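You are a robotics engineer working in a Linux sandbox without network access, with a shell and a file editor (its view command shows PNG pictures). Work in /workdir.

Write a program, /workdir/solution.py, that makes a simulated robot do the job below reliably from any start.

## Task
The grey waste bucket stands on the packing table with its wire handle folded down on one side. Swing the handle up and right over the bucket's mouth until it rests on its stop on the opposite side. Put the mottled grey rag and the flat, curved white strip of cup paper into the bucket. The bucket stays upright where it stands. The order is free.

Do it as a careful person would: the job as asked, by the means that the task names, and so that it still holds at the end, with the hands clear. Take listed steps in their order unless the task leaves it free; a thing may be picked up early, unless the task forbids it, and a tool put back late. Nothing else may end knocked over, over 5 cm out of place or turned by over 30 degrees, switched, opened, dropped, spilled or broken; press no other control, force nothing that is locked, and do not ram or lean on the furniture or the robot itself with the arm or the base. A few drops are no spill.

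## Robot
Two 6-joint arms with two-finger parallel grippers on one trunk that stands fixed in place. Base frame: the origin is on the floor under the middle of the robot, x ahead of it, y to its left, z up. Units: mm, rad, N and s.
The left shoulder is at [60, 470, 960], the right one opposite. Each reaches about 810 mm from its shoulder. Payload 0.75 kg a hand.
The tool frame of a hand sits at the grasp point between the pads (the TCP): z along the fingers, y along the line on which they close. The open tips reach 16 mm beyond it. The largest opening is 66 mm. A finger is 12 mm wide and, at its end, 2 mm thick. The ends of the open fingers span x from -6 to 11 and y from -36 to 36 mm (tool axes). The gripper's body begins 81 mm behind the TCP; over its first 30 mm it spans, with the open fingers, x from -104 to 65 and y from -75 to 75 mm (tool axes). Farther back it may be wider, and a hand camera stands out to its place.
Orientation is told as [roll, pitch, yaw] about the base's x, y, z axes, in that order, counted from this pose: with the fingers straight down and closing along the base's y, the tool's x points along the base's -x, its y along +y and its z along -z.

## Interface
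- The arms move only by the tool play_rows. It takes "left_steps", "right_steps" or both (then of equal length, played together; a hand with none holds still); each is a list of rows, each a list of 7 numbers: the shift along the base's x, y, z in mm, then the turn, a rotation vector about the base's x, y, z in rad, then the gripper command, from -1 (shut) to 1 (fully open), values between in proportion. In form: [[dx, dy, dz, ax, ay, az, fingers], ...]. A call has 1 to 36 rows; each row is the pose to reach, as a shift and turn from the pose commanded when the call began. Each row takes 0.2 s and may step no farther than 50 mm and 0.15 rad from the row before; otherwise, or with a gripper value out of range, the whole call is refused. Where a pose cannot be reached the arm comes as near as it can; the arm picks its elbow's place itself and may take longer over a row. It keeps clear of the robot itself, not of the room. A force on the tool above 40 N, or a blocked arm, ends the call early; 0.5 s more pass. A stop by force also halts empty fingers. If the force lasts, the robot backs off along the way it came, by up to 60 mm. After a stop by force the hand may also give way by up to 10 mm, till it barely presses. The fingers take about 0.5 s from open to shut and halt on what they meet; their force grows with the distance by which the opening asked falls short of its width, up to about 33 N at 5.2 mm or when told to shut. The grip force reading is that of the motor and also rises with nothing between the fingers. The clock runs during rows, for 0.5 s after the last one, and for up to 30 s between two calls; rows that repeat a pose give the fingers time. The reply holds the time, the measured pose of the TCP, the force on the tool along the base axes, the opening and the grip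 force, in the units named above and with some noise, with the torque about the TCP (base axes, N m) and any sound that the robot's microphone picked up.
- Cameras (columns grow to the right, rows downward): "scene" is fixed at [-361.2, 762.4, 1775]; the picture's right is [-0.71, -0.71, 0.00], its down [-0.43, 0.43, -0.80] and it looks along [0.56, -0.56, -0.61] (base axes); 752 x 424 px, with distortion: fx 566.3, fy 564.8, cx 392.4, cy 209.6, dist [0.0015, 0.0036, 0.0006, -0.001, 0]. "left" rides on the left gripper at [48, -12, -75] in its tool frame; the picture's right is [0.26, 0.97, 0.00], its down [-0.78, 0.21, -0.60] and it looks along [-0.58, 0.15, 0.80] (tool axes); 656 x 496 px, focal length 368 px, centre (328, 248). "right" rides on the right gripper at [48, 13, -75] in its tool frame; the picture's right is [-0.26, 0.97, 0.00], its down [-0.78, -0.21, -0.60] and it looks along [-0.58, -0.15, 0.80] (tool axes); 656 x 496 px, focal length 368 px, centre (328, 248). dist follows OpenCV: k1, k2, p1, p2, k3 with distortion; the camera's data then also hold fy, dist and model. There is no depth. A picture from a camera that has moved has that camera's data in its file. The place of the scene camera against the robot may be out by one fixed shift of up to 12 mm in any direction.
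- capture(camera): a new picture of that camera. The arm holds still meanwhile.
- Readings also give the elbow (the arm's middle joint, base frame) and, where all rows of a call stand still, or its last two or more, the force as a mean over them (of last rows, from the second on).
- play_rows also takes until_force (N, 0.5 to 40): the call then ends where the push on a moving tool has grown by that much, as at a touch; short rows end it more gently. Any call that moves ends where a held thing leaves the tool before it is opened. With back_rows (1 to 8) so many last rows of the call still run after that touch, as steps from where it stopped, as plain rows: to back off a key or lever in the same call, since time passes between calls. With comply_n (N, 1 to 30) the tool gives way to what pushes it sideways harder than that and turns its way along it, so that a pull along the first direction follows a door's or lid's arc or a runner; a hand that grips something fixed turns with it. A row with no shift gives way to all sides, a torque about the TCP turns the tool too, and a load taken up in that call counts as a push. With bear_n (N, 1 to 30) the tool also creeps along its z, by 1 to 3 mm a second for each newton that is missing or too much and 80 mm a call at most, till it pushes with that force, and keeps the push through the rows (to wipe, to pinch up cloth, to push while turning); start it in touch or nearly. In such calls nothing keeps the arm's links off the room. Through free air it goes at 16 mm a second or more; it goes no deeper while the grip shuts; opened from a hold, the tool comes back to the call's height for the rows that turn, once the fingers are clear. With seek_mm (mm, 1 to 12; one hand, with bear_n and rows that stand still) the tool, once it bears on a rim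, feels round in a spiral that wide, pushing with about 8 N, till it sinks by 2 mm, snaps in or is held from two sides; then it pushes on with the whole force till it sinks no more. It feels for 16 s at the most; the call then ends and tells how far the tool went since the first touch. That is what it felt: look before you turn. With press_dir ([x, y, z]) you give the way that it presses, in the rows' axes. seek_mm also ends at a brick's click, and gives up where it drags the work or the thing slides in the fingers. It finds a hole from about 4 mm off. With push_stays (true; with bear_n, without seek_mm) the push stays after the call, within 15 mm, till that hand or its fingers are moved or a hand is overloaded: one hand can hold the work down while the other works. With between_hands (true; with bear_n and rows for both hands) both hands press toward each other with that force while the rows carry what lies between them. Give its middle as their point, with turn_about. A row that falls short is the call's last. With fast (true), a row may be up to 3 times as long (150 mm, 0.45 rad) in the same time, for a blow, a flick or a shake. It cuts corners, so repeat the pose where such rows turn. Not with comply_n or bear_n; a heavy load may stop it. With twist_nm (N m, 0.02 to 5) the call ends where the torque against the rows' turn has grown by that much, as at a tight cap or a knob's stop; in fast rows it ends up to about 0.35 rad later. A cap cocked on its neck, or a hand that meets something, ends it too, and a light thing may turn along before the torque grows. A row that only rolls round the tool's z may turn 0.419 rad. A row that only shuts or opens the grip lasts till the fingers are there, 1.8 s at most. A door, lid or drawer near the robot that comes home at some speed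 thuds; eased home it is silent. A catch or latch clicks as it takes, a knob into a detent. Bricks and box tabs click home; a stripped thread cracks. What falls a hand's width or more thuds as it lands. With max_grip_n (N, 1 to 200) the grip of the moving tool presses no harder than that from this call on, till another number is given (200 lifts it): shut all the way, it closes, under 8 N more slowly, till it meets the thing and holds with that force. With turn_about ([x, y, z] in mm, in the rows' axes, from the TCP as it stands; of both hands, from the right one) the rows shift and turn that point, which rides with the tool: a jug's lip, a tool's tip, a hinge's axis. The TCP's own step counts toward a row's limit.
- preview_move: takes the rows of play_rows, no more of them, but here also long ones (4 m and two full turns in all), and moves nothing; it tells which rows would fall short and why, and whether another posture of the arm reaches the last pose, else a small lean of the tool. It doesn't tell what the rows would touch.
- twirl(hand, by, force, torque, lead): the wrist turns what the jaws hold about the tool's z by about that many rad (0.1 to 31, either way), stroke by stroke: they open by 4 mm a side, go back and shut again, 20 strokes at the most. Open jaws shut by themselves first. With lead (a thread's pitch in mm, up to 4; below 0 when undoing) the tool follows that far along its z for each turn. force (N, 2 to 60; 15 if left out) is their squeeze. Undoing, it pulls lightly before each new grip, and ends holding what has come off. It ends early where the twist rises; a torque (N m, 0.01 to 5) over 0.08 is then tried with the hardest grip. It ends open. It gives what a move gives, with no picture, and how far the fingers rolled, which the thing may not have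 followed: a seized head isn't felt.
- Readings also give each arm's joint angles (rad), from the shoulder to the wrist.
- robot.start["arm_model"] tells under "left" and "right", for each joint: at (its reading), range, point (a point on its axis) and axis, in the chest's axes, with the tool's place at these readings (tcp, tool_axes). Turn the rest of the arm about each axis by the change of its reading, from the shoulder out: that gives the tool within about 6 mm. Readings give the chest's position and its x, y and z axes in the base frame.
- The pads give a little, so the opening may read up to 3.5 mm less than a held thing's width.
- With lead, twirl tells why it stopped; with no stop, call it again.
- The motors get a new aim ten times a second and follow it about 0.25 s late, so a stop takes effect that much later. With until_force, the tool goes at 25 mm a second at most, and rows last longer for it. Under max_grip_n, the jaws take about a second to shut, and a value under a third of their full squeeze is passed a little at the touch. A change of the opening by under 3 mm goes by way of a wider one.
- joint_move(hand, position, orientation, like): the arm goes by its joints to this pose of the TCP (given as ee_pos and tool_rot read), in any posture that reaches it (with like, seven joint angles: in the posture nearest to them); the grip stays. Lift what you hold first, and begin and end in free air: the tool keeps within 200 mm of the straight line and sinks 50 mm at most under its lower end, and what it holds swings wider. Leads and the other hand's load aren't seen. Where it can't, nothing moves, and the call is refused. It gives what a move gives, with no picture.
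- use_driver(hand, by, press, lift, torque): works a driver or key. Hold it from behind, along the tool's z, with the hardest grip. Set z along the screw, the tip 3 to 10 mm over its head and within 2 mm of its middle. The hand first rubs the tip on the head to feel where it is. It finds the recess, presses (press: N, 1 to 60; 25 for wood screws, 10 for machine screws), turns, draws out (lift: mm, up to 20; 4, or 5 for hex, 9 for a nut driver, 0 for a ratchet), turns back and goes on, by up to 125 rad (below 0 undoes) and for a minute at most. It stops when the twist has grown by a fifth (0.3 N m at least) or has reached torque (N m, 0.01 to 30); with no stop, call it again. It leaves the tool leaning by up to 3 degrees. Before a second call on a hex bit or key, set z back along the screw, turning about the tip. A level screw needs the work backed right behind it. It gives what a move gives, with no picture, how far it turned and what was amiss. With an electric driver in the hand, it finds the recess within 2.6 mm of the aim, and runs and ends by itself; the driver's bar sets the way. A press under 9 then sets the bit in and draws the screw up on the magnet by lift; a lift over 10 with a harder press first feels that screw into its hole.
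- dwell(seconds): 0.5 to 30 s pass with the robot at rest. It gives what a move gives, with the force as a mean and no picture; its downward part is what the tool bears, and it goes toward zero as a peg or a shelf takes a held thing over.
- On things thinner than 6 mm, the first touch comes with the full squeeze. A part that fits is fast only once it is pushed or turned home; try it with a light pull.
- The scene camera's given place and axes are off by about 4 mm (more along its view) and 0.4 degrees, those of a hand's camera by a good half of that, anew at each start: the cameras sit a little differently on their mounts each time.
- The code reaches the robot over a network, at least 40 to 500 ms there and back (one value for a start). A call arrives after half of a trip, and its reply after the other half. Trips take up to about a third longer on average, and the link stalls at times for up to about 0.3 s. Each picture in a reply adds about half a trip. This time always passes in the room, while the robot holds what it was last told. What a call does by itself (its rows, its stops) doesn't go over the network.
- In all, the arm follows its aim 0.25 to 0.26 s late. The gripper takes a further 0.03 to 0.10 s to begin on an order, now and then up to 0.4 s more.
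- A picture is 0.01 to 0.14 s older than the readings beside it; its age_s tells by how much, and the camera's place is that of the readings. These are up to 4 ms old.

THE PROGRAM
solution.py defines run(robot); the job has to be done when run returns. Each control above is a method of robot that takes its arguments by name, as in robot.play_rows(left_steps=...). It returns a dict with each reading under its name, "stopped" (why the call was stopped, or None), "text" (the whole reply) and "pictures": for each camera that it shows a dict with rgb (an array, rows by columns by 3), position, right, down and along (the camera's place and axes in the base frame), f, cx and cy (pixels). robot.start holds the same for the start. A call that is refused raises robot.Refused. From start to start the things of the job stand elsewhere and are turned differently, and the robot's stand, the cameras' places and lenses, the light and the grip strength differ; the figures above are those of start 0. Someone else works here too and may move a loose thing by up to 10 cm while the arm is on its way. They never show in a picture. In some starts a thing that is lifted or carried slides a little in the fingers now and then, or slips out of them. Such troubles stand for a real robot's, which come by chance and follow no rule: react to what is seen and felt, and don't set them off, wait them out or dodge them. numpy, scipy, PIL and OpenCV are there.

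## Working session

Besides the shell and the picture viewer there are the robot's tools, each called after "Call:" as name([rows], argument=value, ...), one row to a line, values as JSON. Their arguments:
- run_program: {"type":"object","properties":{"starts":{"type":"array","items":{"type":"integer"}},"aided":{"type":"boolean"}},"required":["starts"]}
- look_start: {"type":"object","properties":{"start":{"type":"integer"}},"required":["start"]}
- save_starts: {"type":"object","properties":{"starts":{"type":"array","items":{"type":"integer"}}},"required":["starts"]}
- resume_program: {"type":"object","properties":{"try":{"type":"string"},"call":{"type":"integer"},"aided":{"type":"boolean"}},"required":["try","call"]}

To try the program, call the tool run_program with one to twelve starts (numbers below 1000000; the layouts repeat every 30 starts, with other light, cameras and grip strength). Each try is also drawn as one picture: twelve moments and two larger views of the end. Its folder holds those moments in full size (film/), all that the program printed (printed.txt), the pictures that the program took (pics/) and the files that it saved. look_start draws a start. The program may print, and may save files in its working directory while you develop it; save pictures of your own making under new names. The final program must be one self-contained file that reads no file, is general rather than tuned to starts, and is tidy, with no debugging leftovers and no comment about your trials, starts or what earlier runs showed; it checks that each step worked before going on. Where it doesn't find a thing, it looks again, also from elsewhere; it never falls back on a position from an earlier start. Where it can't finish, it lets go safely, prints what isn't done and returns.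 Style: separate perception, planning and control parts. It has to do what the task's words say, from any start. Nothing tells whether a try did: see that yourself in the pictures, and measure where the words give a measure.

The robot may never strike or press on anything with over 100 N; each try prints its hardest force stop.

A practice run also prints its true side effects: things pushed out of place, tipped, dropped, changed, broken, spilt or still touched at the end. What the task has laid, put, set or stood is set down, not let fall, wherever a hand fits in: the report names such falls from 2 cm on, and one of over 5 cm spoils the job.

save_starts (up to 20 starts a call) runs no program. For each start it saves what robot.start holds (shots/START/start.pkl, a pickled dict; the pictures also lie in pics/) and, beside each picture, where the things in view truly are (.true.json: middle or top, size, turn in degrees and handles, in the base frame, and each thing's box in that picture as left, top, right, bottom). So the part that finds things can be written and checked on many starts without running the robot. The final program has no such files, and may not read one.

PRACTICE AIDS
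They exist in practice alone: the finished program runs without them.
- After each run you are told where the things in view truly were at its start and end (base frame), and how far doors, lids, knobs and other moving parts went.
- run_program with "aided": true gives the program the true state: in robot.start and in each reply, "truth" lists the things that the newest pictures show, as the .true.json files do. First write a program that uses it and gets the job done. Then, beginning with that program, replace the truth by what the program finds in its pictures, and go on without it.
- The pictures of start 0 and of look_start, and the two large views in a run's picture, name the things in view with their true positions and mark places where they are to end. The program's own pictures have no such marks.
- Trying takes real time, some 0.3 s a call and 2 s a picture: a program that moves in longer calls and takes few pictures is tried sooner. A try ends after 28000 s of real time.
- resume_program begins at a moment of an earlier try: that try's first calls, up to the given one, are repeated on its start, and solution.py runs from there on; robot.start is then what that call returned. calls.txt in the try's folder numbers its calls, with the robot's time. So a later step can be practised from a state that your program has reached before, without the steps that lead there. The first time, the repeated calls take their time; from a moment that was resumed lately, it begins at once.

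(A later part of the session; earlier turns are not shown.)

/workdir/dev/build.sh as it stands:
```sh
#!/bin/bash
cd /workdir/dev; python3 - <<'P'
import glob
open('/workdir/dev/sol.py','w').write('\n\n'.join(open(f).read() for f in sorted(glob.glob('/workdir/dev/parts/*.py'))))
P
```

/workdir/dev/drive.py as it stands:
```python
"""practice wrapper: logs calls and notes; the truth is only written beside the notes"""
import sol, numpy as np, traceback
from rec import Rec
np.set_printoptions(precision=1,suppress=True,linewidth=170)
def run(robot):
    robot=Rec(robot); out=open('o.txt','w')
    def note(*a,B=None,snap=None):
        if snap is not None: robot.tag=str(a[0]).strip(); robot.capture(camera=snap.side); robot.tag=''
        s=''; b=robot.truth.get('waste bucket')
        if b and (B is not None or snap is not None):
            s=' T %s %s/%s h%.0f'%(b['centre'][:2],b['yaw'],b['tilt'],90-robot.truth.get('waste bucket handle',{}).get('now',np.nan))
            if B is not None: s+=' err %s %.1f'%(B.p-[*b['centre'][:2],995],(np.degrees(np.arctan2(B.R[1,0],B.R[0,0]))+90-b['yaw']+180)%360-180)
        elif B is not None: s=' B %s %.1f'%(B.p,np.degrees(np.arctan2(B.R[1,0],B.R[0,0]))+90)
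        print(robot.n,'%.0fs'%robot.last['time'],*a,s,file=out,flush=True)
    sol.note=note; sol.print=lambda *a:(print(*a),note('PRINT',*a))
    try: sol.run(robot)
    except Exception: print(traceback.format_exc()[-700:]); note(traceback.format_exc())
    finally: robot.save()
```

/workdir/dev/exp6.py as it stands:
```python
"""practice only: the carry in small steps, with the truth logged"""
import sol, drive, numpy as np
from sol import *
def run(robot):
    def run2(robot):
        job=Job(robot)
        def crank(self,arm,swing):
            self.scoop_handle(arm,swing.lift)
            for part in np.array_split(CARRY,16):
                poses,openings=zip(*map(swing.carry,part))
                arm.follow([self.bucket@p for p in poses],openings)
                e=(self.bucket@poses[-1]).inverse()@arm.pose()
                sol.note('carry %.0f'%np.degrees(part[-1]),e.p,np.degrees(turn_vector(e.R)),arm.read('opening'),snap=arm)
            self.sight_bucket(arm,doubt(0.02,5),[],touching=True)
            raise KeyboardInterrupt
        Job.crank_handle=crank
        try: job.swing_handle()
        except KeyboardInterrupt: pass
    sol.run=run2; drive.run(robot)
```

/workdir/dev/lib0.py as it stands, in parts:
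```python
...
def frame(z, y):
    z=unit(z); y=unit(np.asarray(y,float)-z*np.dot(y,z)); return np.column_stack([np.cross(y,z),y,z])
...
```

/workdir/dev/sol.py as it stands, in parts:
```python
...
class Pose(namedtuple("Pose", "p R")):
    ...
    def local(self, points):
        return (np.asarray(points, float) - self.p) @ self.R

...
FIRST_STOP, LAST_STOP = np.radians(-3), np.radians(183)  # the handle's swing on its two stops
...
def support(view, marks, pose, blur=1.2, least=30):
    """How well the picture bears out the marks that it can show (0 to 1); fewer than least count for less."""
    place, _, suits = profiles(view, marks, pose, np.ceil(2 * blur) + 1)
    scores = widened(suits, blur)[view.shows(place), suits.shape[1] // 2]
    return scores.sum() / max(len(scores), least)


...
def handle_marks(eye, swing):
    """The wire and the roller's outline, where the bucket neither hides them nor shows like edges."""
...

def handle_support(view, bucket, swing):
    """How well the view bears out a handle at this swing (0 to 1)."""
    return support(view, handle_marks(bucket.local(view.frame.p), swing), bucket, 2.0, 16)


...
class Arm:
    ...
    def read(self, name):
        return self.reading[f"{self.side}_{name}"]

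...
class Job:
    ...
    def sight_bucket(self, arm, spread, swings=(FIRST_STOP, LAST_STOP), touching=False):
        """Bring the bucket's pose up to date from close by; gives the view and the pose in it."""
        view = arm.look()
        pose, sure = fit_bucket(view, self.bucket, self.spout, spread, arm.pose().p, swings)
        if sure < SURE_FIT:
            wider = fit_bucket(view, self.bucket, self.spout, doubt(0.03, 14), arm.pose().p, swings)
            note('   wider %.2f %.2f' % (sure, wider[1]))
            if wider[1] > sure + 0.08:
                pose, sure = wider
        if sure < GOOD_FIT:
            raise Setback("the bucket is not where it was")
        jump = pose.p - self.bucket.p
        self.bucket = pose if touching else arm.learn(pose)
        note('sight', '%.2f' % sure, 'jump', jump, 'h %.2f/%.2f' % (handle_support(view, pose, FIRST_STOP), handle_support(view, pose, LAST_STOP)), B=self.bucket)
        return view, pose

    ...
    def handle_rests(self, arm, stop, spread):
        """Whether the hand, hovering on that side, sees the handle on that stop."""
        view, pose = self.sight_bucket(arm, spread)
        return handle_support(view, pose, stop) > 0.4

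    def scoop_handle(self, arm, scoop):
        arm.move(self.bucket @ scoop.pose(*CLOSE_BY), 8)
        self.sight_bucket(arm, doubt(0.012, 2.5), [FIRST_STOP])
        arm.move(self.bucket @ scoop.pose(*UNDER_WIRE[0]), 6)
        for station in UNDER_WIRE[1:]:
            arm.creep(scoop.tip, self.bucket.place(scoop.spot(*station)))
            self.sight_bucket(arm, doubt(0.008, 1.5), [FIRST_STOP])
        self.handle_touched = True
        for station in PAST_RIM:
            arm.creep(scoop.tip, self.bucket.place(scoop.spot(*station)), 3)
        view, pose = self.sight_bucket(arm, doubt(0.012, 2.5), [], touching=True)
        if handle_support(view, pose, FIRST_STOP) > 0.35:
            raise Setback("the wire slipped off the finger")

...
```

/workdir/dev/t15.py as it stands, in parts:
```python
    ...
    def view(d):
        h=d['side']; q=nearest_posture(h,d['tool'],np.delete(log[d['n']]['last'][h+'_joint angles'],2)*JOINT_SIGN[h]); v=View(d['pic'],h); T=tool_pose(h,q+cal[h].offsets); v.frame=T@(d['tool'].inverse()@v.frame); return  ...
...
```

Call:
run_program(starts=[124,131,132,133,134,136,138,139], aided=true)

```text
start 124: the program ran to its end; ended at 210 s after 108 calls; force stops 0; side effects: none; picture: runs/016_start124/film.png
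truly, at the start (base frame, mm): waste bucket handle middle [592.0, 10.0, 989.0], turned to 93.0 degrees (shut 93.0, open -93.0); cotton rag middle [360.0, -220.0, 753.0], its own corners [[279.0, -169.0, 751.0], [307.0, -307.0, 751.0], [438.0, -268.0, 756.0], [411.0, -134.0, 752.0]], 93% lying open; waste bucket middle [470.0, 61.0, 883.0], turned 67.0 degrees; paper cup blank middle [380.0, 300.0, 750.0], its own corners [[317.0, 335.0, 750.0], [384.0, 228.0, 750.0], [439.0, 238.0, 750.0], [350.0, 380.0, 750.0]], 100% lying open; top cup middle [530.0, -370.0, 876.0], turned -90.0 degrees; top cup middle [525.0, -280.0, 876.0], turned -23.0 degrees; counted cup stack middle [530.0, -370.0, 823.0], turned -90.0 degrees; counted cup stack middle [525.0, -280.0, 823.0], turned -23.0 degrees; top cup middle [630.0, -365.0, 876.0], turned 111.0 degrees; cup scale tare button middle [514.0, 415.0, 769.0], slid to -0.0 (shut 0.0, open 2.0)
truly, at the end (base frame, mm): waste bucket handle middle [349.0, 106.0, 988.0], turned to -93.0 degrees (shut 93.0, open -93.0); cotton rag middle [503.0, 71.0, 767.0], its own corners [[453.0, 21.0, 755.0], [516.0, 60.0, 755.0], [570.0, 85.0, 777.0], [456.0, 124.0, 760.0]], 49% lying open; waste bucket middle [474.0, 62.0, 883.0], turned 71.0 degrees; paper cup blank middle [468.0, 71.0, 781.0], its own corners [[511.0, 20.0, 786.0], [479.0, 140.0, 785.0], [432.0, 141.0, 754.0], [496.0, -4.0, 782.0]], 84% lying open; top cup middle [530.0, -370.0, 876.0], turned -90.0 degrees; top cup middle [525.0, -280.0, 876.0], turned -23.0 degrees; counted cup stack middle [530.0, -370.0, 823.0], turned -90.0 degrees; counted cup stack middle [525.0, -280.0, 823.0], turned -23.0 degrees; top cup middle [630.0, -365.0, 876.0], turned 111.0 degrees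; cup scale tare button middle [514.0, 415.0, 769.0], slid to -0.0 (shut 0.0, open 2.0); top cup middle [535.0, -190.0, 876.0], turned 44.0 degrees
truly, parts that move: waste bucket handle turns from 93 (shut) to -93 (open) degrees: 93 at the start, -93 to 93 on the way, -93 at the end; cup scale tare button slides from 0 (shut) to 2 (open) mm: -0 at the start, -0 to -0 on the way, -0 at the end; sealer arm turns from 24 (shut) to 0 (open) degrees: 24 at the start, 24 to 24 on the way, 24 at the end; sealer timer dial turns from 0 (shut) to 245 (open) degrees: 105 at the start, 105 to 105 on the way, 105 at the end; table drawer slides from 0 (shut) to 320 (open) mm: 0 at the start, 0 to 0 on the way, 0 at the end
Done: swing the handle over.
Done: put the rag into the bucket.
Done: put the paper strip into the bucket.
Done: take the hands away.

start 131: the program ran to its end; ended at 209 s after 108 calls; force stops 1, the hardest at 40 N; side effects: none; picture: runs/016_start131/film.png
truly, at the start (base frame, mm): waste bucket handle middle [588.0, 72.0, 988.0], turned to 93.0 degrees (shut 93.0, open -93.0); cotton rag middle [260.0, -220.0, 753.0], its own corners [[179.0, -169.0, 751.0], [207.0, -307.0, 751.0], [338.0, -268.0, 756.0], [311.0, -134.0, 752.0]], 93% lying open; waste bucket middle [456.0, 88.0, 883.0], turned 83.0 degrees; paper cup blank middle [280.0, 300.0, 750.0], its own corners [[217.0, 335.0, 750.0], [284.0, 228.0, 750.0], [339.0, 238.0, 750.0], [250.0, 380.0, 750.0]], 100% lying open; top cup middle [430.0, -370.0, 876.0], turned -90.0 degrees; top cup middle [425.0, -280.0, 876.0], turned -23.0 degrees; counted cup stack middle [430.0, -370.0, 823.0], turned -90.0 degrees; top cup middle [530.0, -365.0, 876.0], turned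 111.0 degrees; counted cup stack middle [425.0, -280.0, 823.0], turned -23.0 degrees; top cup middle [525.0, -270.0, 876.0], turned 178.0 degrees; cup scale tare button middle [414.0, 415.0, 769.0], slid to -0.0 (shut 0.0, open 2.0); counted cup stack middle [530.0, -365.0, 823.0], turned 111.0 degrees; top cup middle [435.0, -190.0, 876.0], turned 44.0 degrees; sealer timer dial middle [414.0, 314.0, 771.0], turned to 105.0 degrees (shut 0.0, open 245.0); sealer arm middle [585.0, 300.0, 880.0], turned to 24.0 degrees (shut 24.0, open 0.0); counted cup stack middle [525.0, -270.0, 823.0], turned 178.0 degrees
truly, at the end (base frame, mm): waste bucket handle middle [313.0, 129.0, 988.0], turned to -93.0 degrees (shut 93.0, open -93.0); cotton rag middle [452.0, 138.0, 766.0], its own corners [[422.0, 190.0, 755.0], [412.0, 59.0, 755.0], [497.0, 163.0, 757.0], [476.0, 186.0, 755.0]], 48% lying open; waste bucket middle [441.0, 93.0, 883.0], turned 74.0 degrees; paper cup blank middle [432.0, 97.0, 777.0], its own corners [[498.0, 86.0, 794.0], [404.0, 159.0, 785.0], [360.0, 137.0, 761.0], [489.0, 37.0, 771.0]], 86% lying open; top cup middle [430.0, -370.0, 876.0], turned -90.0 degrees; top cup middle [425.0, -280.0, 876.0], turned -23.0 degrees; counted cup stack middle [430.0, -370.0, 823.0], turned -90.0 degrees; top cup middle [530.0, -365.0, 876.0], turned 111.0 degrees; counted cup stack middle [425.0, -280.0, 823.0], turned -23.0 degrees; cup scale tare button middle [414.0, 415.0, 769.0], slid to -0.0 (shut 0.0, open 2.0); top cup middle [525.0, -270.0, 876.0], turned 178.0 degrees; counted cup stack middle [530.0, -365.0, 823.0], turned 111.0 degrees; top cup middle [435.0, -190.0, 876.0], turned 44.0 degrees; sealer arm middle [585.0, 300.0, 880.0], turned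 to 24.0 degrees (shut 24.0, open 0.0); sealer timer dial middle [414.0, 314.0, 771.0], turned to 105.0 degrees (shut 0.0, open 245.0); cup scale middle [500.0, 470.0, 759.0], turned -90.0 degrees
truly, parts that move: waste bucket handle turns from 93 (shut) to -93 (open) degrees: 93 at the start, -93 to 93 on the way, -93 at the end; cup scale tare button slides from 0 (shut) to 2 (open) mm: -0 at the start, -0 to -0 on the way, -0 at the end; sealer timer dial turns from 0 (shut) to 245 (open) degrees: 105 at the start, 105 to 105 on the way, 105 at the end; sealer arm turns from 24 (shut) to 0 (open) degrees: 24 at the start, 24 to 24 on the way, 24 at the end; hand wheel turns from 0 (shut) to 360 (open) degrees: 0 at the start, 0 to 0 on the way, 0 at the end
Done: swing the handle over.
Done: put the rag into the bucket.
Done: put the paper strip into the bucket.
Done: take the hands away.

start 132: the program ran to its end; ended at 184 s after 108 calls; force stops 1, the hardest at 40 N; side effects: none; picture: runs/016_start132/film.png
truly, at the start (base frame, mm): waste bucket handle middle [337.0, 61.0, 988.0], turned to 93.0 degrees (shut 93.0, open -93.0); cotton rag middle [260.0, -170.0, 753.0], its own corners [[179.0, -119.0, 751.0], [207.0, -257.0, 751.0], [338.0, -218.0, 756.0], [311.0, -84.0, 752.0]], 93% lying open; waste bucket middle [466.0, 91.0, 883.0], turned -77.0 degrees; paper cup blank middle [280.0, 350.0, 750.0], its own corners [[217.0, 385.0, 750.0], [284.0, 278.0, 750.0], [339.0, 288.0, 750.0], [250.0, 430.0, 750.0]], 100% lying open; top cup middle [430.0, -320.0, 876.0], turned -90.0 degrees; counted cup stack middle [430.0, -320.0, 823.0], turned -90.0 degrees; top cup middle [425.0, -230.0, 876.0], turned -23.0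 degrees; top cup middle [530.0, -315.0, 876.0], turned 111.0 degrees; cup scale tare button middle [414.0, 465.0, 769.0], slid to -0.0 (shut 0.0, open 2.0); sealer arm middle [585.0, 350.0, 880.0], turned to 24.0 degrees (shut 24.0, open 0.0); sealer timer dial middle [414.0, 364.0, 771.0], turned to 105.0 degrees (shut 0.0, open 245.0); counted cup stack middle [425.0, -230.0, 823.0], turned -23.0 degrees; counted cup stack middle [530.0, -315.0, 823.0], turned 111.0 degrees; top cup middle [525.0, -220.0, 876.0], turned 178.0 degrees; cup scale middle [500.0, 520.0, 759.0], turned -90.0 degrees
truly, at the end (base frame, mm): waste bucket handle middle [593.0, 120.0, 988.0], turned to -93.0 degrees (shut 93.0, open -93.0); cotton rag middle [489.0, 123.0, 769.0], its own corners [[507.0, 140.0, 756.0], [442.0, 41.0, 755.0], [550.0, 116.0, 758.0], [513.0, 184.0, 812.0]], 44% lying open; waste bucket middle [464.0, 90.0, 883.0], turned -77.0 degrees; paper cup blank middle [443.0, 91.0, 781.0], its own corners [[384.0, 112.0, 755.0], [460.0, 26.0, 776.0], [508.0, 41.0, 797.0], [402.0, 163.0, 768.0]], 91% lying open; top cup middle [430.0, -320.0, 876.0], turned -90.0 degrees; counted cup stack middle [430.0, -320.0, 823.0], turned -90.0 degrees; top cup middle [425.0, -230.0, 876.0], turned -23.0 degrees; top cup middle [530.0, -315.0, 876.0], turned 111.0 degrees; sealer arm middle [585.0, 350.0, 880.0], turned to 24.0 degrees (shut 24.0, open 0.0); sealer timer dial middle [414.0, 364.0, 771.0], turned to 105.0 degrees (shut 0.0, open 245.0); counted cup stack middle [425.0, -230.0, 823.0], turned -23.0 degrees; counted cup stack middle [530.0, -315.0, 823.0], turned 111.0 degrees; top cup middle [525.0, -220.0, 876.0], turned 178.0 degrees; cup scale middle [500.0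, 520.0, 759.0], turned -90.0 degrees; top cup middle [435.0, -140.0, 876.0], turned 44.0 degrees
truly, parts that move: waste bucket handle turns from 93 (shut) to -93 (open) degrees: 93 at the start, -93 to 93 on the way, -93 at the end; cup scale tare button slides from 0 (shut) to 2 (open) mm: -0 at the start, -0 to -0 on the way, -0 at the end; sealer arm turns from 24 (shut) to 0 (open) degrees: 24 at the start, 24 to 24 on the way, 24 at the end; sealer timer dial turns from 0 (shut) to 245 (open) degrees: 105 at the start, 105 to 105 on the way, 105 at the end; hand wheel turns from 0 (shut) to 360 (open) degrees: 0 at the start, 0 to 0 on the way, 0 at the end
Done: swing the handle over.
Done: put the rag into the bucket.
Done: put the paper strip into the bucket.
Done: take the hands away.

start 133: the program ran to its end; ended at 180 s after 108 calls; force stops 0; side effects: none; picture: runs/016_start133/film.png
truly, at the start (base frame, mm): waste bucket handle middle [302.0, -65.0, 988.0], turned to 93.0 degrees (shut 93.0, open -93.0); cotton rag middle [260.0, -220.0, 753.0], its own corners [[179.0, -169.0, 751.0], [207.0, -307.0, 751.0], [338.0, -268.0, 756.0], [311.0, -134.0, 752.0]], 93% lying open; waste bucket middle [355.0, 57.0, 883.0], turned -24.0 degrees; paper cup blank middle [280.0, 300.0, 750.0], its own corners [[217.0, 335.0, 750.0], [284.0, 228.0, 750.0], [339.0, 238.0, 750.0], [250.0, 380.0, 750.0]], 100% lying open; top cup middle [430.0, -370.0, 876.0], turned -90.0 degrees; top cup middle [425.0, -280.0, 876.0], turned -23.0 degrees; counted cup stack middle [430.0, -370.0, 823.0], turned -90.0 degrees; top cup middle [530.0, -365.0, 876.0], turned 111.0 degrees; counted cup stack middle [425.0, -280.0, 823.0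], turned -23.0 degrees; top cup middle [525.0, -270.0, 876.0], turned 178.0 degrees; cup scale tare button middle [414.0, 415.0, 769.0], slid to -0.0 (shut 0.0, open 2.0); counted cup stack middle [530.0, -365.0, 823.0], turned 111.0 degrees; top cup middle [435.0, -190.0, 876.0], turned 44.0 degrees; sealer arm middle [585.0, 300.0, 880.0], turned to 24.0 degrees (shut 24.0, open 0.0); sealer timer dial middle [414.0, 314.0, 771.0], turned to 105.0 degrees (shut 0.0, open 245.0); counted cup stack middle [525.0, -270.0, 823.0], turned 178.0 degrees
truly, at the end (base frame, mm): waste bucket handle middle [407.0, 180.0, 988.0], turned to -93.0 degrees (shut 93.0, open -93.0); cotton rag middle [370.0, 74.0, 763.0], its own corners [[307.0, 11.0, 757.0], [360.0, 48.0, 755.0], [433.0, 119.0, 755.0], [348.0, 148.0, 757.0]], 53% lying open; waste bucket middle [355.0, 58.0, 883.0], turned -24.0 degrees; paper cup blank middle [347.0, 74.0, 783.0], its own corners [[378.0, 20.0, 813.0], [364.0, 138.0, 800.0], [329.0, 153.0, 761.0], [351.0, -9.0, 776.0]], 67% lying open; top cup middle [430.0, -370.0, 876.0], turned -90.0 degrees; top cup middle [425.0, -280.0, 876.0], turned -23.0 degrees; counted cup stack middle [430.0, -370.0, 823.0], turned -90.0 degrees; top cup middle [530.0, -365.0, 876.0], turned 111.0 degrees; counted cup stack middle [425.0, -280.0, 823.0], turned -23.0 degrees; top cup middle [525.0, -270.0, 876.0], turned 178.0 degrees; counted cup stack middle [530.0, -365.0, 823.0], turned 111.0 degrees; top cup middle [435.0, -190.0, 876.0], turned 44.0 degrees; sealer timer dial middle [414.0, 314.0, 771.0], turned to 105.0 degrees (shut 0.0, open 245.0); sealer arm middle [585.0, 300.0, 880.0], turned to 24.0 degrees (shut 24.0, open 0.0); counted cup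 stack middle [525.0, -270.0, 823.0], turned 178.0 degrees; top cup middle [635.0, -355.0, 876.0], turned -115.0 degrees
truly, parts that move: waste bucket handle turns from 93 (shut) to -93 (open) degrees: 93 at the start, -93 to 93 on the way, -93 at the end; cup scale tare button slides from 0 (shut) to 2 (open) mm: -0 at the start, -0 to -0 on the way, -0 at the end; sealer arm turns from 24 (shut) to 0 (open) degrees: 24 at the start, 24 to 24 on the way, 24 at the end; sealer timer dial turns from 0 (shut) to 245 (open) degrees: 105 at the start, 105 to 105 on the way, 105 at the end
Done: swing the handle over.
Done: put the rag into the bucket.
Done: put the paper strip into the bucket.
Done: take the hands away.

start 134: the program ran to its end; ended at 199 s after 106 calls; force stops 0; side effects: none; picture: runs/016_start134/film.png
truly, at the start (base frame, mm): cotton rag middle [310.0, -270.0, 753.0], its own corners [[229.0, -219.0, 751.0], [257.0, -357.0, 751.0], [388.0, -318.0, 756.0], [361.0, -184.0, 752.0]], 93% lying open; waste bucket middle [484.0, 25.0, 883.0], turned 0.0 degrees; paper cup blank middle [330.0, 250.0, 750.0], its own corners [[267.0, 285.0, 750.0], [334.0, 178.0, 750.0], [389.0, 188.0, 750.0], [300.0, 330.0, 750.0]], 100% lying open; top cup middle [480.0, -420.0, 876.0], turned -90.0 degrees; top cup middle [475.0, -330.0, 876.0], turned -23.0 degrees; counted cup stack middle [480.0, -420.0, 823.0], turned -90.0 degrees; counted cup stack middle [475.0, -330.0, 823.0], turned -23.0 degrees; top cup middle [580.0, -415.0, 876.0], turned 111.0 degrees; top cup middle [485.0, -240.0, 876.0], turned 44.0 degrees; top cup middle [575.0, -320.0, 876.0], turned 178.0 degrees; counted cup stack middle [580.0, -415.0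, 823.0], turned 111.0 degrees; cup scale tare button middle [464.0, 365.0, 769.0], slid to -0.0 (shut 0.0, open 2.0); counted cup stack middle [485.0, -240.0, 823.0], turned 44.0 degrees
truly, at the end (base frame, mm): waste bucket handle middle [484.0, 158.0, 988.0], turned to -93.0 degrees (shut 93.0, open -93.0); cotton rag middle [520.0, 57.0, 767.0], its own corners [[466.0, 106.0, 755.0], [527.0, -4.0, 755.0], [555.0, 96.0, 765.0], [570.0, 74.0, 755.0]], 39% lying open; waste bucket middle [484.0, 26.0, 883.0], turned 0.0 degrees; paper cup blank middle [490.0, 7.0, 771.0], its own corners [[557.0, -9.0, 767.0], [470.0, 72.0, 782.0], [419.0, 53.0, 773.0], [537.0, -59.0, 755.0]], 93% lying open; top cup middle [480.0, -420.0, 876.0], turned -90.0 degrees; top cup middle [475.0, -330.0, 876.0], turned -23.0 degrees; counted cup stack middle [480.0, -420.0, 823.0], turned -90.0 degrees; top cup middle [580.0, -415.0, 876.0], turned 111.0 degrees; counted cup stack middle [475.0, -330.0, 823.0], turned -23.0 degrees; top cup middle [485.0, -240.0, 876.0], turned 44.0 degrees; top cup middle [575.0, -320.0, 876.0], turned 178.0 degrees; cup scale tare button middle [464.0, 365.0, 769.0], slid to -0.0 (shut 0.0, open 2.0); counted cup stack middle [580.0, -415.0, 823.0], turned 111.0 degrees; counted cup stack middle [485.0, -240.0, 823.0], turned 44.0 degrees; counted cup stack middle [575.0, -320.0, 823.0], turned 178.0 degrees
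truly, parts that move: cup scale tare button slides from 0 (shut) to 2 (open) mm: -0 at the start, -0 to -0 on the way, -0 at the end; waste bucket handle turns from 93 (shut) to -93 (open) degrees: 93 at the start, -93 to 93 on the way, -93 at the end; sealer timer dial turns from 0 (shut) to 245 (open) degrees: 105 at the start, 105 to 105 on the way, 105 at the end; sealer arm turns from 24 (shut) to 0 (open) degrees: 24 at the start, 24 to 24 on the way, 24 at the end; hand wheel turns from 0 (shut) to 360 (open) degrees: 0 at the start, 0 to 0 on the way, 0 at the end
Done: swing the handle over.
Done: put the rag into the bucket.
Done: put the paper strip into the bucket.
Done: take the hands away.

start 136: the program ran to its end; ended at 235 s after 109 calls; force stops 0; side effects: none; picture: runs/016_start136/film.png
truly, at the start (base frame, mm): waste bucket handle middle [473.0, -138.0, 988.0], turned to 93.0 degrees (shut 93.0, open -93.0); cotton rag middle [310.0, -270.0, 753.0], its own corners [[229.0, -219.0, 751.0], [257.0, -357.0, 751.0], [388.0, -318.0, 756.0], [361.0, -184.0, 752.0]], 93% lying open; waste bucket middle [462.0, -6.0, 883.0], turned 5.0 degrees; paper cup blank middle [330.0, 250.0, 750.0], its own corners [[267.0, 285.0, 750.0], [334.0, 178.0, 750.0], [389.0, 188.0, 750.0], [300.0, 330.0, 750.0]], 100% lying open; top cup middle [480.0, -420.0, 876.0], turned -90.0 degrees; top cup middle [475.0, -330.0, 876.0], turned -23.0 degrees; counted cup stack middle [480.0, -420.0, 823.0], turned -90.0 degrees; counted cup stack middle [475.0, -330.0, 823.0], turned -23.0 degrees; top cup middle [580.0, -415.0, 876.0], turned 111.0 degrees; top cup middle [485.0, -240.0, 876.0], turned 44.0 degrees; top cup middle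 [575.0, -320.0, 876.0], turned 178.0 degrees; counted cup stack middle [580.0, -415.0, 823.0], turned 111.0 degrees; cup scale tare button middle [464.0, 365.0, 769.0], slid to -0.0 (shut 0.0, open 2.0); counted cup stack middle [485.0, -240.0, 823.0], turned 44.0 degrees
truly, at the end (base frame, mm): waste bucket handle middle [442.0, 119.0, 988.0], turned to -93.0 degrees (shut 93.0, open -93.0); cotton rag middle [499.0, 15.0, 765.0], its own corners [[454.0, -52.0, 755.0], [551.0, 41.0, 755.0], [534.0, 65.0, 779.0], [486.0, 46.0, 756.0]], 46% lying open; waste bucket middle [466.0, -12.0, 883.0], turned 11.0 degrees; paper cup blank middle [483.0, -26.0, 774.0], its own corners [[536.0, -64.0, 755.0], [490.0, 41.0, 792.0], [435.0, 42.0, 784.0], [502.0, -104.0, 755.0]], 90% lying open; top cup middle [480.0, -420.0, 876.0], turned -90.0 degrees; top cup middle [475.0, -330.0, 876.0], turned -23.0 degrees; counted cup stack middle [480.0, -420.0, 823.0], turned -90.0 degrees; counted cup stack middle [475.0, -330.0, 823.0], turned -23.0 degrees; top cup middle [580.0, -415.0, 876.0], turned 111.0 degrees; top cup middle [485.0, -240.0, 876.0], turned 44.0 degrees; top cup middle [575.0, -320.0, 876.0], turned 178.0 degrees; cup scale tare button middle [464.0, 365.0, 769.0], slid to -0.0 (shut 0.0, open 2.0); counted cup stack middle [580.0, -415.0, 823.0], turned 111.0 degrees; counted cup stack middle [485.0, -240.0, 823.0], turned 44.0 degrees
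truly, parts that move: waste bucket handle turns from 93 (shut) to -93 (open) degrees: 93 at the start, -93 to 93 on the way, -93 at the end; cup scale tare button slides from 0 (shut) to 2 (open) mm: -0 at the start, -0 to -0 on the way, -0 at the end; sealer arm turns from 24 (shut) to 0 (open) degrees: 24 at the start, 24 to 24 on the way, 24 at the end; sealer timer dial turns from 0 (shut) to 245 (open) degrees: 105 at the start, 105 to 105 on the way, 105 at the end
Done: swing the handle over.
Done: put the rag into the bucket.
Done: put the paper strip into the bucket.
Done: take the hands away.

start 138: the program ran to its end; ended at 185 s after 108 calls; force stops 0; side effects: none; picture: runs/016_start138/film.png
truly, at the start (base frame, mm): waste bucket handle middle [397.0, -61.0, 988.0], turned to 93.0 degrees (shut 93.0, open -93.0); cotton rag middle [260.0, -220.0, 753.0], its own corners [[179.0, -169.0, 751.0], [207.0, -307.0, 751.0], [338.0, -268.0, 756.0], [311.0, -134.0, 752.0]], 93% lying open; waste bucket middle [449.0, 61.0, 883.0], turned -23.0 degrees; paper cup blank middle [280.0, 300.0, 750.0], its own corners [[217.0, 335.0, 750.0], [284.0, 228.0, 750.0], [339.0, 238.0, 750.0], [250.0, 380.0, 750.0]], 100% lying open; top cup middle [430.0, -370.0, 876.0], turned -90.0 degrees; top cup middle [425.0, -280.0, 876.0], turned -23.0 degrees; counted cup stack middle [430.0, -370.0, 823.0], turned -90.0 degrees; top cup middle [530.0, -365.0, 876.0], turned 111.0 degrees; counted cup stack middle [425.0, -280.0, 823.0], turned -23.0 degrees; top cup middle [525.0, -270.0, 876.0], turned 178.0 degrees; cup scale tare button middle [414.0, 415.0, 769.0], slid to -0.0 (shut 0.0, open 2.0); counted cup stack middle [530.0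, -365.0, 823.0], turned 111.0 degrees; top cup middle [435.0, -190.0, 876.0], turned 44.0 degrees; sealer timer dial middle [414.0, 314.0, 771.0], turned to 105.0 degrees (shut 0.0, open 245.0); sealer arm middle [585.0, 300.0, 880.0], turned to 24.0 degrees (shut 24.0, open 0.0); counted cup stack middle [525.0, -270.0, 823.0], turned 178.0 degrees
truly, at the end (base frame, mm): waste bucket handle middle [501.0, 183.0, 988.0], turned to -93.0 degrees (shut 93.0, open -93.0); cotton rag middle [470.0, 111.0, 769.0], its own corners [[470.0, 161.0, 774.0], [432.0, 48.0, 756.0], [522.0, 128.0, 759.0], [480.0, 162.0, 811.0]], 38% lying open; waste bucket middle [449.0, 61.0, 883.0], turned -23.0 degrees; paper cup blank middle [446.0, 66.0, 778.0], its own corners [[501.0, 32.0, 801.0], [436.0, 130.0, 797.0], [394.0, 129.0, 762.0], [482.0, -8.0, 768.0]], 75% lying open; top cup middle [430.0, -370.0, 876.0], turned -90.0 degrees; top cup middle [425.0, -280.0, 876.0], turned -23.0 degrees; counted cup stack middle [430.0, -370.0, 823.0], turned -90.0 degrees; top cup middle [530.0, -365.0, 876.0], turned 111.0 degrees; counted cup stack middle [425.0, -280.0, 823.0], turned -23.0 degrees; top cup middle [525.0, -270.0, 876.0], turned 178.0 degrees; counted cup stack middle [530.0, -365.0, 823.0], turned 111.0 degrees; top cup middle [435.0, -190.0, 876.0], turned 44.0 degrees; sealer arm middle [585.0, 300.0, 880.0], turned to 24.0 degrees (shut 24.0, open 0.0); counted cup stack middle [525.0, -270.0, 823.0], turned 178.0 degrees; cup scale middle [500.0, 470.0, 759.0], turned -90.0 degrees; top cup middle [635.0, -355.0, 876.0], turned -115.0 degrees
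truly, parts that move: waste bucket handle turns from 93 (shut) to -93 (open) degrees: 93 at the start, -93 to 93 on the way, -93 at the end; cup scale tare button slides from 0 (shut) to 2 (open) mm: -0 at the start, -0 to -0 on the way, -0 at the end; sealer timer dial turns from 0 (shut) to 245 (open) degrees: 105 at the start, 105 to 105 on the way, 105 at the end; sealer arm turns from 24 (shut) to 0 (open) degrees: 24 at the start, 24 to 24 on the way, 24 at the end; hand wheel turns from 0 (shut) to 360 (open) degrees: 0 at the start, 0 to 0 on the way, 0 at the end
Done: swing the handle over.
Done: put the rag into the bucket.
Done: put the paper strip into the bucket.
Done: take the hands away.

start 139: the program ran to its end; ended at 187 s after 108 calls; force stops 0; side effects: none; picture: runs/016_start139/film.png
truly, at the start (base frame, mm): waste bucket handle middle [604.0, 22.0, 988.0], turned to 93.0 degrees (shut 93.0, open -93.0); cotton rag middle [260.0, -220.0, 753.0], its own corners [[179.0, -169.0, 751.0], [207.0, -307.0, 751.0], [338.0, -268.0, 756.0], [311.0, -134.0, 752.0]], 93% lying open; waste bucket middle [477.0, 59.0, 883.0], turned 74.0 degrees; paper cup blank middle [280.0, 300.0, 750.0], its own corners [[217.0, 335.0, 750.0], [284.0, 228.0, 750.0], [339.0, 238.0, 750.0], [250.0, 380.0, 750.0]], 100% lying open; top cup middle [430.0, -370.0, 876.0], turned -90.0 degrees; top cup middle [425.0, -280.0, 876.0], turned -23.0 degrees; counted cup stack middle [430.0, -370.0, 823.0], turned -90.0 degrees; top cup middle [530.0, -365.0, 876.0], turned 111.0 degrees; counted cup stack middle [425.0, -280.0, 823.0], turned -23.0 degrees; top cup middle [525.0, -270.0, 876.0], turned 178.0 degrees; cup scale tare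 button middle [414.0, 415.0, 769.0], slid to -0.0 (shut 0.0, open 2.0); counted cup stack middle [530.0, -365.0, 823.0], turned 111.0 degrees; top cup middle [435.0, -190.0, 876.0], turned 44.0 degrees; sealer timer dial middle [414.0, 314.0, 771.0], turned to 105.0 degrees (shut 0.0, open 245.0); sealer arm middle [585.0, 300.0, 880.0], turned to 24.0 degrees (shut 24.0, open 0.0); counted cup stack middle [525.0, -270.0, 823.0], turned 178.0 degrees
truly, at the end (base frame, mm): waste bucket handle middle [349.0, 98.0, 988.0], turned to -93.0 degrees (shut 93.0, open -93.0); cotton rag middle [506.0, 103.0, 764.0], its own corners [[493.0, 149.0, 755.0], [498.0, 25.0, 761.0], [560.0, 117.0, 769.0], [506.0, 160.0, 787.0]], 41% lying open; waste bucket middle [476.0, 60.0, 883.0], turned 73.0 degrees; paper cup blank middle [470.0, 39.0, 766.0], its own corners [[404.0, 50.0, 755.0], [497.0, -24.0, 760.0], [544.0, 3.0, 755.0], [414.0, 100.0, 776.0]], 94% lying open; top cup middle [430.0, -370.0, 876.0], turned -90.0 degrees; top cup middle [425.0, -280.0, 876.0], turned -23.0 degrees; counted cup stack middle [430.0, -370.0, 823.0], turned -90.0 degrees; top cup middle [530.0, -365.0, 876.0], turned 111.0 degrees; counted cup stack middle [425.0, -280.0, 823.0], turned -23.0 degrees; top cup middle [525.0, -270.0, 876.0], turned 178.0 degrees; counted cup stack middle [530.0, -365.0, 823.0], turned 111.0 degrees; top cup middle [435.0, -190.0, 876.0], turned 44.0 degrees; sealer arm middle [585.0, 300.0, 880.0], turned to 24.0 degrees (shut 24.0, open 0.0); cup scale middle [500.0, 470.0, 759.0], turned -90.0 degrees; counted cup stack middle [525.0, -270.0, 823.0], turned 178.0 degrees; top cup middle [635.0, -355.0, 876.0], turned -115.0 degrees
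truly, parts that move: waste bucket handle turns from 93 (shut) to -93 (open) degrees: 93 at the start, -93 to 93 on the way, -93 at the end; cup scale tare button slides from 0 (shut) to 2 (open) mm: -0 at the start, -0 to -0 on the way, -0 at the end; sealer timer dial turns from 0 (shut) to 245 (open) degrees: 105 at the start, 105 to 105 on the way, 105 at the end; sealer arm turns from 24 (shut) to 0 (open) degrees: 24 at the start, 24 to 24 on the way, 24 at the end; hand wheel turns from 0 (shut) to 360 (open) degrees: 0 at the start, 0 to 0 on the way, 0 at the end
Done: swing the handle over.
Done: put the rag into the bucket.
Done: put the paper strip into the bucket.
Done: take the hands away.
```

```bash
cd /workdir; cat solution.py; ls runs | tail -9; cd runs; grep -H "40 N" 016*/o.txt | cut -c1-190; echo; for s in 131 136; do echo == $s; grep -E "swing |sight|wider" 016_start$s/o.txt | cut -c1-130; done; echo; echo "last-stop support:"; for d in 011* 014* 016*; do grep sight $d/o.txt | tail -1 | grep -o "h [0-9.]*/[0-9.]*" | tr '\n' ' '; done; echo; echo "first-stop support:"; for d in 011* 014* 016*; do grep sight $d/o.txt | head -1 | grep -o "h [0-9.]*/[0-9.]*" | tr '\n' ' '; done; echo; echo "min sure:"; for d in 014* 016*; do grep " sight " $d/o.txt | awk '{print $4}' | sort -n | head -1 | tr '\n' ' '; done
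```

```text
import sys
sys.path.insert(0,'/workdir/dev')
from drive import run
015_start125
016_start124
016_start131
016_start132
016_start133
016_start134
016_start136
016_start138
016_start139
016_start131/o.txt:86 161s    STOP stopped in row 1 (left hand): the force on the tool passed its limit at 40 N (the readings [-0.5, 2.6, 2.0] 
016_start132/o.txt:87 145s    STOP stopped in row 1 (left hand): the force on the tool passed its limit at 40 N (the readings [-5.8, -0.3, -0.2] 

== 131
9 23s swing right -1 [40. 52. 40. 52.] 
11 29s sight 0.88 jump [4.7 6.  3.7] h 0.98/0.00  T [456.0, 88.0] 83.0/0 h-3 err [6.9 5.4 0.8] 1.7
13 32s sight 0.88 jump [-0.9  0.2 -0.3] h 0.88/0.00  T [456.0, 88.0] 83.0/0 h-3 err [6.  5.3 0.6] 2.1
16 36s sight 0.82 jump [-1.4  1.2 -0.4] h 0.95/0.00  T [456.0, 88.0] 83.0/0 h-3 err [4.5 6.4 0.2] 2.2
18 38s sight 0.86 jump [ 0.6 -0.6 -0.5] h 0.93/0.00  T [456.0, 88.0] 83.0/0 h-3 err [ 5.2  5.8 -0.2] 2.3
27 49s sight 0.86 jump [ 0.5 -0.4 -0.3] h 0.00/0.00  T [456.0, 88.0] 83.0/0 h23 err [ 5.7  5.4 -0.5] 2.2
32 63s sight 0.77 jump [-13.9   4.4  -2.7] h 0.00/0.00  T [442.0, 94.0] 74.0/0 h111 err [ 5.8  3.8 -3.2] 11.6
39 74s    wider 0.67 0.68 
39 74s sight 0.67 jump [ 0.8  0.6 -0.3] h 0.00/0.73  T [441.0, 93.0] 74.0/0 h183 err [ 8.2  5.7 -2.6] 10.9
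39 74s PRINT Done: swing the handle over. 
== 136
9 25s swing right -1 [40. 40. 16. 56.] 
11 31s sight 0.89 jump [9.1 2.3 2. ] h 0.73/0.05  T [462.0, -6.0] 5.0/0 h-3 err [11.9  5.3 -0.7] 2.2
13 34s sight 0.87 jump [0.4 1.6 2.6] h 0.97/0.00  T [462.0, -6.0] 5.0/0 h-3 err [12.2  7.   1.1] 2.5
16 39s sight 0.83 jump [-0.6 -0.7 -0.2] h 0.86/0.06  T [462.0, -6.0] 5.0/0 h-3 err [11.6  6.5  0.8] 2.4
18 42s sight 0.83 jump [-0.1  0.1 -0.2] h 0.87/0.06  T [462.0, -6.0] 5.0/0 h-3 err [11.5  6.8  0.6] 2.4
27 55s sight 0.85 jump [ 1.3 -0.3 -0.5] h 0.00/0.03  T [463.0, -5.0] 4.0/0 h18 err [11.9  5.4  0.1] 3.1
32 69s sight 0.81 jump [ 2.4 -6.   1.3] h 0.00/0.06  T [466.0, -12.0] 10.0/0 h137 err [11.3  6.4  1.4] -0.4
39 80s sight 0.86 jump [-0.8 -2.  -0.5] h 0.00/0.89  T [466.0, -12.0] 11.0/0 h183 err [10.7  4.6  0.2] -1.1
39 80s PRINT Done: swing the handle over. 

last-stop support:
h 0.00/0.43 h 0.00/0.77 h 0.00/0.65 h 0.00/0.74 h 0.00/0.81 h 0.01/0.52 h 0.00/0.80 h 0.00/0.44 h 0.00/0.55 h 0.00/0.75 h 0.00/0.90 h 0.00/0.78 h 0.00/0.78 h 0.00/0.73 h 0.00/0.58 h 0.00/0.65 h 0.01/0.64 h 0.00/0.89 h 0.00/0.80 h 0.00/0.89 
first-stop support:
h 0.78/0.00 h 0.76/0.05 h 0.81/0.03 h 0.86/0.00 h 0.73/0.00 h 0.90/0.09 h 0.42/0.00 h 0.80/0.05 h 0.72/0.09 h 0.78/0.00 h 0.68/0.02 h 0.80/0.00 h 0.42/0.00 h 0.98/0.00 h 0.97/0.00 h 0.71/0.05 h 0.91/0.05 h 0.73/0.05 h 0.78/0.00 h 0.80/0.00 
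min sure:
0.72 0.75 0.74 0.72 0.66 0.74 0.75 0.72 0.77 0.67 0.71 0.73 0.64 0.81 0.71 0.80 
```

```bash
cd /workdir/dev; python3 - <<'E'
p='parts/b_see.py'; s=open(p).read()
s=s.replace('''def handle_support(view, bucket, swing):
    """How well the view bears out a handle at this swing (0 to 1)."""
    return support(view, handle_marks(bucket.local(view.frame.p), swing), bucket, 2.0, 16)
''','''def handle_shows(view, bucket, swing):
    """Whether the view shows the handle at this swing."""
    note('   handle %.0f: %.2f' % (np.degrees(swing), support(view, handle_marks(bucket.local(view.frame.p), swing), bucket, 2.0, 16)))
    return support(view, handle_marks(bucket.local(view.frame.p), swing), bucket, 2.0, 16) > 0.26
''')
open(p,'w').write(s)
p='parts/e_job.py'; s=open(p).read()
s=s.replace("return handle_support(view, pose, stop) > 0.4","return handle_shows(view, pose, stop)")
s=s.replace("if handle_support(view, pose, FIRST_STOP) > 0.35:","if handle_shows(view, pose, FIRST_STOP):")
s=s.replace(" 'h %.2f/%.2f' % (handle_support(view, pose, FIRST_STOP), handle_support(view, pose, LAST_STOP)),","")
open(p,'w').write(s)
E
./build.sh; grep -n handle_support sol.py; sed -i 's/np.array_split(CARRY,16)/np.array_split(CARRY,4)/' exp6.py; sed 's/from drive/from exp6/' stub.py > ../solution.py
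```

```text
(no output)
```

Call:
run_program(starts=[131,125,121], aided=true)

```text
start 131: the program ran to its end; ended at 100 s after 58 calls; force stops 0; side effects: waste bucket/bail is still touched; picture: runs/017_start131/film.png
truly, at the start (base frame, mm): waste bucket handle middle [588.0, 72.0, 988.0], turned to 93.0 degrees (shut 93.0, open -93.0); cotton rag middle [260.0, -220.0, 753.0], its own corners [[179.0, -169.0, 751.0], [207.0, -307.0, 751.0], [338.0, -268.0, 756.0], [311.0, -134.0, 752.0]], 93% lying open; waste bucket middle [456.0, 88.0, 883.0], turned 83.0 degrees; paper cup blank middle [280.0, 300.0, 750.0], its own corners [[217.0, 335.0, 750.0], [284.0, 228.0, 750.0], [339.0, 238.0, 750.0], [250.0, 380.0, 750.0]], 100% lying open; top cup middle [430.0, -370.0, 876.0], turned -90.0 degrees; top cup middle [425.0, -280.0, 876.0], turned -23.0 degrees; counted cup stack middle [430.0, -370.0, 823.0], turned -90.0 degrees; top cup middle [530.0, -365.0, 876.0], turned 111.0 degrees; counted cup stack middle [425.0, -280.0, 823.0], turned -23.0 degrees; top cup middle [525.0, -270.0, 876.0], turned 178.0 degrees; cup scale tare button middle [414.0, 415.0, 769.0], slid to -0.0 (shut 0.0, open 2.0); counted cup stack middle [530.0, -365.0, 823.0], turned 111.0 degrees; top cup middle [435.0, -190.0, 876.0], turned 44.0 degrees; sealer timer dial middle [414.0, 314.0, 771.0], turned to 105.0 degrees (shut 0.0, open 245.0); sealer arm middle [585.0, 300.0, 880.0], turned to 24.0 degrees (shut 24.0, open 0.0); counted cup stack middle [525.0, -270.0, 823.0], turned 178.0 degrees
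truly, at the end (base frame, mm): waste bucket handle middle [390.0, 111.0, 1117.0], turned to -23.8 degrees (shut 93.0, open -93.0); cotton rag middle [260.0, -220.0, 753.0], its own corners [[179.0, -169.0, 751.0], [207.0, -307.0, 751.0], [338.0, -268.0, 756.0], [311.0, -134.0, 752.0]], 93% lying open; waste bucket middle [442.0, 98.0, 883.0], turned 77.0 degrees; paper cup blank middle [280.0, 300.0, 750.0], its own corners [[217.0, 335.0, 750.0], [284.0, 228.0, 750.0], [339.0, 238.0, 750.0], [250.0, 380.0, 750.0]], 100% lying open; top cup middle [435.0, -190.0, 876.0], turned 44.0 degrees; counted cup stack middle [435.0, -190.0, 823.0], turned 44.0 degrees; top cup middle [425.0, -280.0, 876.0], turned -23.0 degrees; plastic sleeve middle [502.0, -61.0, 750.0], its own corners [[610.0, -113.0, 750.0], [614.0, -19.0, 750.0], [399.0, -9.0, 750.0], [395.0, -103.0, 750.0]], 100% lying open; top cup middle [525.0, -270.0, 876.0], turned 178.0 degrees; plastic sleeve middle [501.0, 176.0, 750.0], its own corners [[609.0, 125.0, 750.0], [613.0, 219.0, 750.0], [398.0, 227.0, 750.0], [394.0, 133.0, 750.0]], 100% lying open; sealer arm middle [585.0, 300.0, 880.0], turned to 24.0 degrees (shut 24.0, open 0.0); cup scale tare button middle [414.0, 415.0, 769.0], slid to -0.0 (shut 0.0, open 2.0); counted cup stack middle [425.0, -280.0, 823.0], turned -23.0 degrees; counted cup stack middle [525.0, -270.0, 823.0], turned 178.0 degrees; sealer timer dial middle [414.0, 314.0, 771.0], turned to 105.0 degrees (shut 0.0, open 245.0); cup scale middle [500.0, 470.0, 759.0], turned -90.0 degrees
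truly, parts that move: waste bucket handle turns from 93 (shut) to -93 (open) degrees: 93 at the start, -23.8 to 93 on the way, -23.8 at the end; cup scale tare button slides from 0 (shut) to 2 (open) mm: -0 at the start, -0 to -0 on the way, -0 at the end; sealer timer dial turns from 0 (shut) to 245 (open) degrees: 105 at the start, 105 to 105 on the way, 105 at the end; sealer arm turns from 24 (shut) to 0 (open) degrees: 24 at the start, 24 to 24 on the way, 24 at the end; hand wheel turns from 0 (shut) to 360 (open) degrees: 0 at the start, 0 to 0 on the way, 0 at the end
Handle: the wire slipped off the finger.

start 125: the program ran to its end; ended at 70 s after 37 calls; force stops 0; side effects: waste bucket/bail is still touched; picture: runs/017_start125/film.png
truly, at the start (base frame, mm): waste bucket handle middle [448.0, -92.0, 988.0], turned to 93.0 degrees (shut 93.0, open -93.0); cotton rag middle [310.0, -220.0, 753.0], its own corners [[229.0, -169.0, 751.0], [257.0, -307.0, 751.0], [388.0, -268.0, 756.0], [361.0, -134.0, 752.0]], 93% lying open; waste bucket middle [447.0, 41.0, 883.0], turned 1.0 degrees; paper cup blank middle [330.0, 300.0, 750.0], its own corners [[267.0, 335.0, 750.0], [334.0, 228.0, 750.0], [389.0, 238.0, 750.0], [300.0, 380.0, 750.0]], 100% lying open; top cup middle [480.0, -370.0, 876.0], turned -90.0 degrees; top cup middle [475.0, -280.0, 876.0], turned -23.0 degrees; counted cup stack middle [480.0, -370.0, 823.0], turned -90.0 degrees; top cup middle [580.0, -365.0, 876.0], turned 111.0 degrees; counted cup stack middle [475.0, -280.0, 823.0], turned -23.0 degrees; cup scale tare button middle [464.0, 415.0, 769.0], slid to -0.0 (shut 0.0, open 2.0); top cup middle [485.0, -190.0, 876.0], turned 44.0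 degrees; top cup middle [575.0, -270.0, 876.0], turned 178.0 degrees; counted cup stack middle [580.0, -365.0, 823.0], turned 111.0 degrees; sealer timer dial middle [464.0, 314.0, 771.0], turned to 105.0 degrees (shut 0.0, open 245.0)
truly, at the end (base frame, mm): waste bucket handle middle [445.0, 130.0, 1094.0], turned to -42.0 degrees (shut 93.0, open -93.0); cotton rag middle [310.0, -220.0, 753.0], its own corners [[229.0, -169.0, 751.0], [257.0, -307.0, 751.0], [388.0, -268.0, 756.0], [361.0, -134.0, 752.0]], 93% lying open; waste bucket middle [447.0, 41.0, 883.0], turned 1.0 degrees; paper cup blank middle [330.0, 300.0, 750.0], its own corners [[267.0, 335.0, 750.0], [334.0, 228.0, 750.0], [389.0, 238.0, 750.0], [300.0, 380.0, 750.0]], 100% lying open; top cup middle [480.0, -370.0, 876.0], turned -90.0 degrees; top cup middle [475.0, -280.0, 876.0], turned -23.0 degrees; counted cup stack middle [480.0, -370.0, 823.0], turned -90.0 degrees; top cup middle [485.0, -190.0, 876.0], turned 44.0 degrees; sealer arm middle [635.0, 300.0, 880.0], turned to 24.0 degrees (shut 24.0, open 0.0); top cup middle [580.0, -365.0, 876.0], turned 111.0 degrees; plastic sleeve middle [553.0, 175.0, 750.0], its own corners [[663.0, 128.0, 750.0], [663.0, 222.0, 750.0], [448.0, 222.0, 750.0], [448.0, 128.0, 750.0]], 100% lying open; sealer timer dial middle [464.0, 314.0, 771.0], turned to 105.0 degrees (shut 0.0, open 245.0); counted cup stack middle [475.0, -280.0, 823.0], turned -23.0 degrees; counted cup stack middle [485.0, -190.0, 823.0], turned 44.0 degrees; plastic sleeve middle [553.0, -60.0, 750.0], its own corners [[661.0, -111.0, 750.0], [664.0, -17.0, 750.0], [449.0, -9.0, 750.0], [446.0, -103.0, 750.0]], 100% lying open; top cup middle [575.0, -270.0, 876.0],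 turned 178.0 degrees
truly, parts that move: waste bucket handle turns from 93 (shut) to -93 (open) degrees: 93 at the start, -42 to 93 on the way, -42 at the end; cup scale tare button slides from 0 (shut) to 2 (open) mm: -0 at the start, -0 to -0 on the way, -0 at the end; sealer timer dial turns from 0 (shut) to 245 (open) degrees: 105 at the start, 105 to 105 on the way, 105 at the end; sealer arm turns from 24 (shut) to 0 (open) degrees: 24 at the start, 24 to 24 on the way, 24 at the end

start 121: the program ran to its end; ended at 58 s after 37 calls; force stops 0; side effects: waste bucket/bail is still touched; picture: runs/017_start121/film.png
truly, at the start (base frame, mm): waste bucket handle middle [499.0, -38.0, 988.0], turned to 93.0 degrees (shut 93.0, open -93.0); cotton rag middle [260.0, -220.0, 753.0], its own corners [[179.0, -169.0, 751.0], [207.0, -307.0, 751.0], [338.0, -268.0, 756.0], [311.0, -134.0, 752.0]], 93% lying open; waste bucket middle [484.0, 94.0, 883.0], turned 6.0 degrees; paper cup blank middle [280.0, 300.0, 750.0], its own corners [[217.0, 335.0, 750.0], [284.0, 228.0, 750.0], [339.0, 238.0, 750.0], [250.0, 380.0, 750.0]], 100% lying open; top cup middle [430.0, -370.0, 876.0], turned -90.0 degrees; top cup middle [425.0, -280.0, 876.0], turned -23.0 degrees; counted cup stack middle [430.0, -370.0, 823.0], turned -90.0 degrees; top cup middle [530.0, -365.0, 876.0], turned 111.0 degrees; counted cup stack middle [425.0, -280.0, 823.0], turned -23.0 degrees; top cup middle [525.0, -270.0, 876.0], turned 178.0 degrees; cup scale tare button middle [414.0, 415.0, 769.0], slid to -0.0 (shut 0.0, open 2.0); counted cup stack middle [530.0, -365.0, 823.0], turned 111.0 degrees; top cup middle [435.0, -190.0, 876.0], turned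 44.0 degrees; sealer timer dial middle [414.0, 314.0, 771.0], turned to 105.0 degrees (shut 0.0, open 245.0); cup scale middle [500.0, 470.0, 759.0], turned -90.0 degrees; counted cup stack middle [525.0, -270.0, 823.0], turned 178.0 degrees
truly, at the end (base frame, mm): waste bucket handle middle [481.0, 182.0, 1099.0], turned to -38.9 degrees (shut 93.0, open -93.0); cotton rag middle [260.0, -220.0, 753.0], its own corners [[179.0, -169.0, 751.0], [207.0, -307.0, 751.0], [338.0, -268.0, 756.0], [311.0, -134.0, 752.0]], 93% lying open; waste bucket middle [487.0, 99.0, 883.0], turned 5.0 degrees; paper cup blank middle [280.0, 300.0, 750.0], its own corners [[217.0, 335.0, 750.0], [284.0, 228.0, 750.0], [339.0, 238.0, 750.0], [250.0, 380.0, 750.0]], 100% lying open; top cup middle [430.0, -370.0, 876.0], turned -90.0 degrees; top cup middle [425.0, -280.0, 876.0], turned -23.0 degrees; counted cup stack middle [430.0, -370.0, 823.0], turned -90.0 degrees; plastic sleeve middle [507.0, 179.0, 750.0], its own corners [[616.0, 129.0, 750.0], [618.0, 223.0, 750.0], [403.0, 228.0, 750.0], [401.0, 134.0, 750.0]], 100% lying open; sealer timer dial middle [414.0, 314.0, 771.0], turned to 105.0 degrees (shut 0.0, open 245.0); top cup middle [530.0, -365.0, 876.0], turned 111.0 degrees; counted cup stack middle [425.0, -280.0, 823.0], turned -23.0 degrees; top cup middle [435.0, -190.0, 876.0], turned 44.0 degrees; heat sealer middle [585.0, 300.0, 791.0], turned -90.0 degrees; top cup middle [525.0, -270.0, 876.0], turned 178.0 degrees; counted cup stack middle [530.0, -365.0, 823.0], turned 111.0 degrees; plastic sleeve middle [503.0, -60.0, 750.0], its own corners [[611.0, -111.0, 750.0], [614.0, -17.0, 750.0], [399.0, -9.0, 750.0], [396.0, -103.0, 750.0]], 100% lying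 open
truly, parts that move: waste bucket handle turns from 93 (shut) to -93 (open) degrees: 93 at the start, -38.9 to 93 on the way, -38.9 at the end; cup scale tare button slides from 0 (shut) to 2 (open) mm: -0 at the start, -0 to -0 on the way, -0 at the end; sealer timer dial turns from 0 (shut) to 245 (open) degrees: 105 at the start, 105 to 105 on the way, 105 at the end; sealer arm turns from 24 (shut) to 0 (open) degrees: 24 at the start, 24 to 24 on the way, 24 at the end
```

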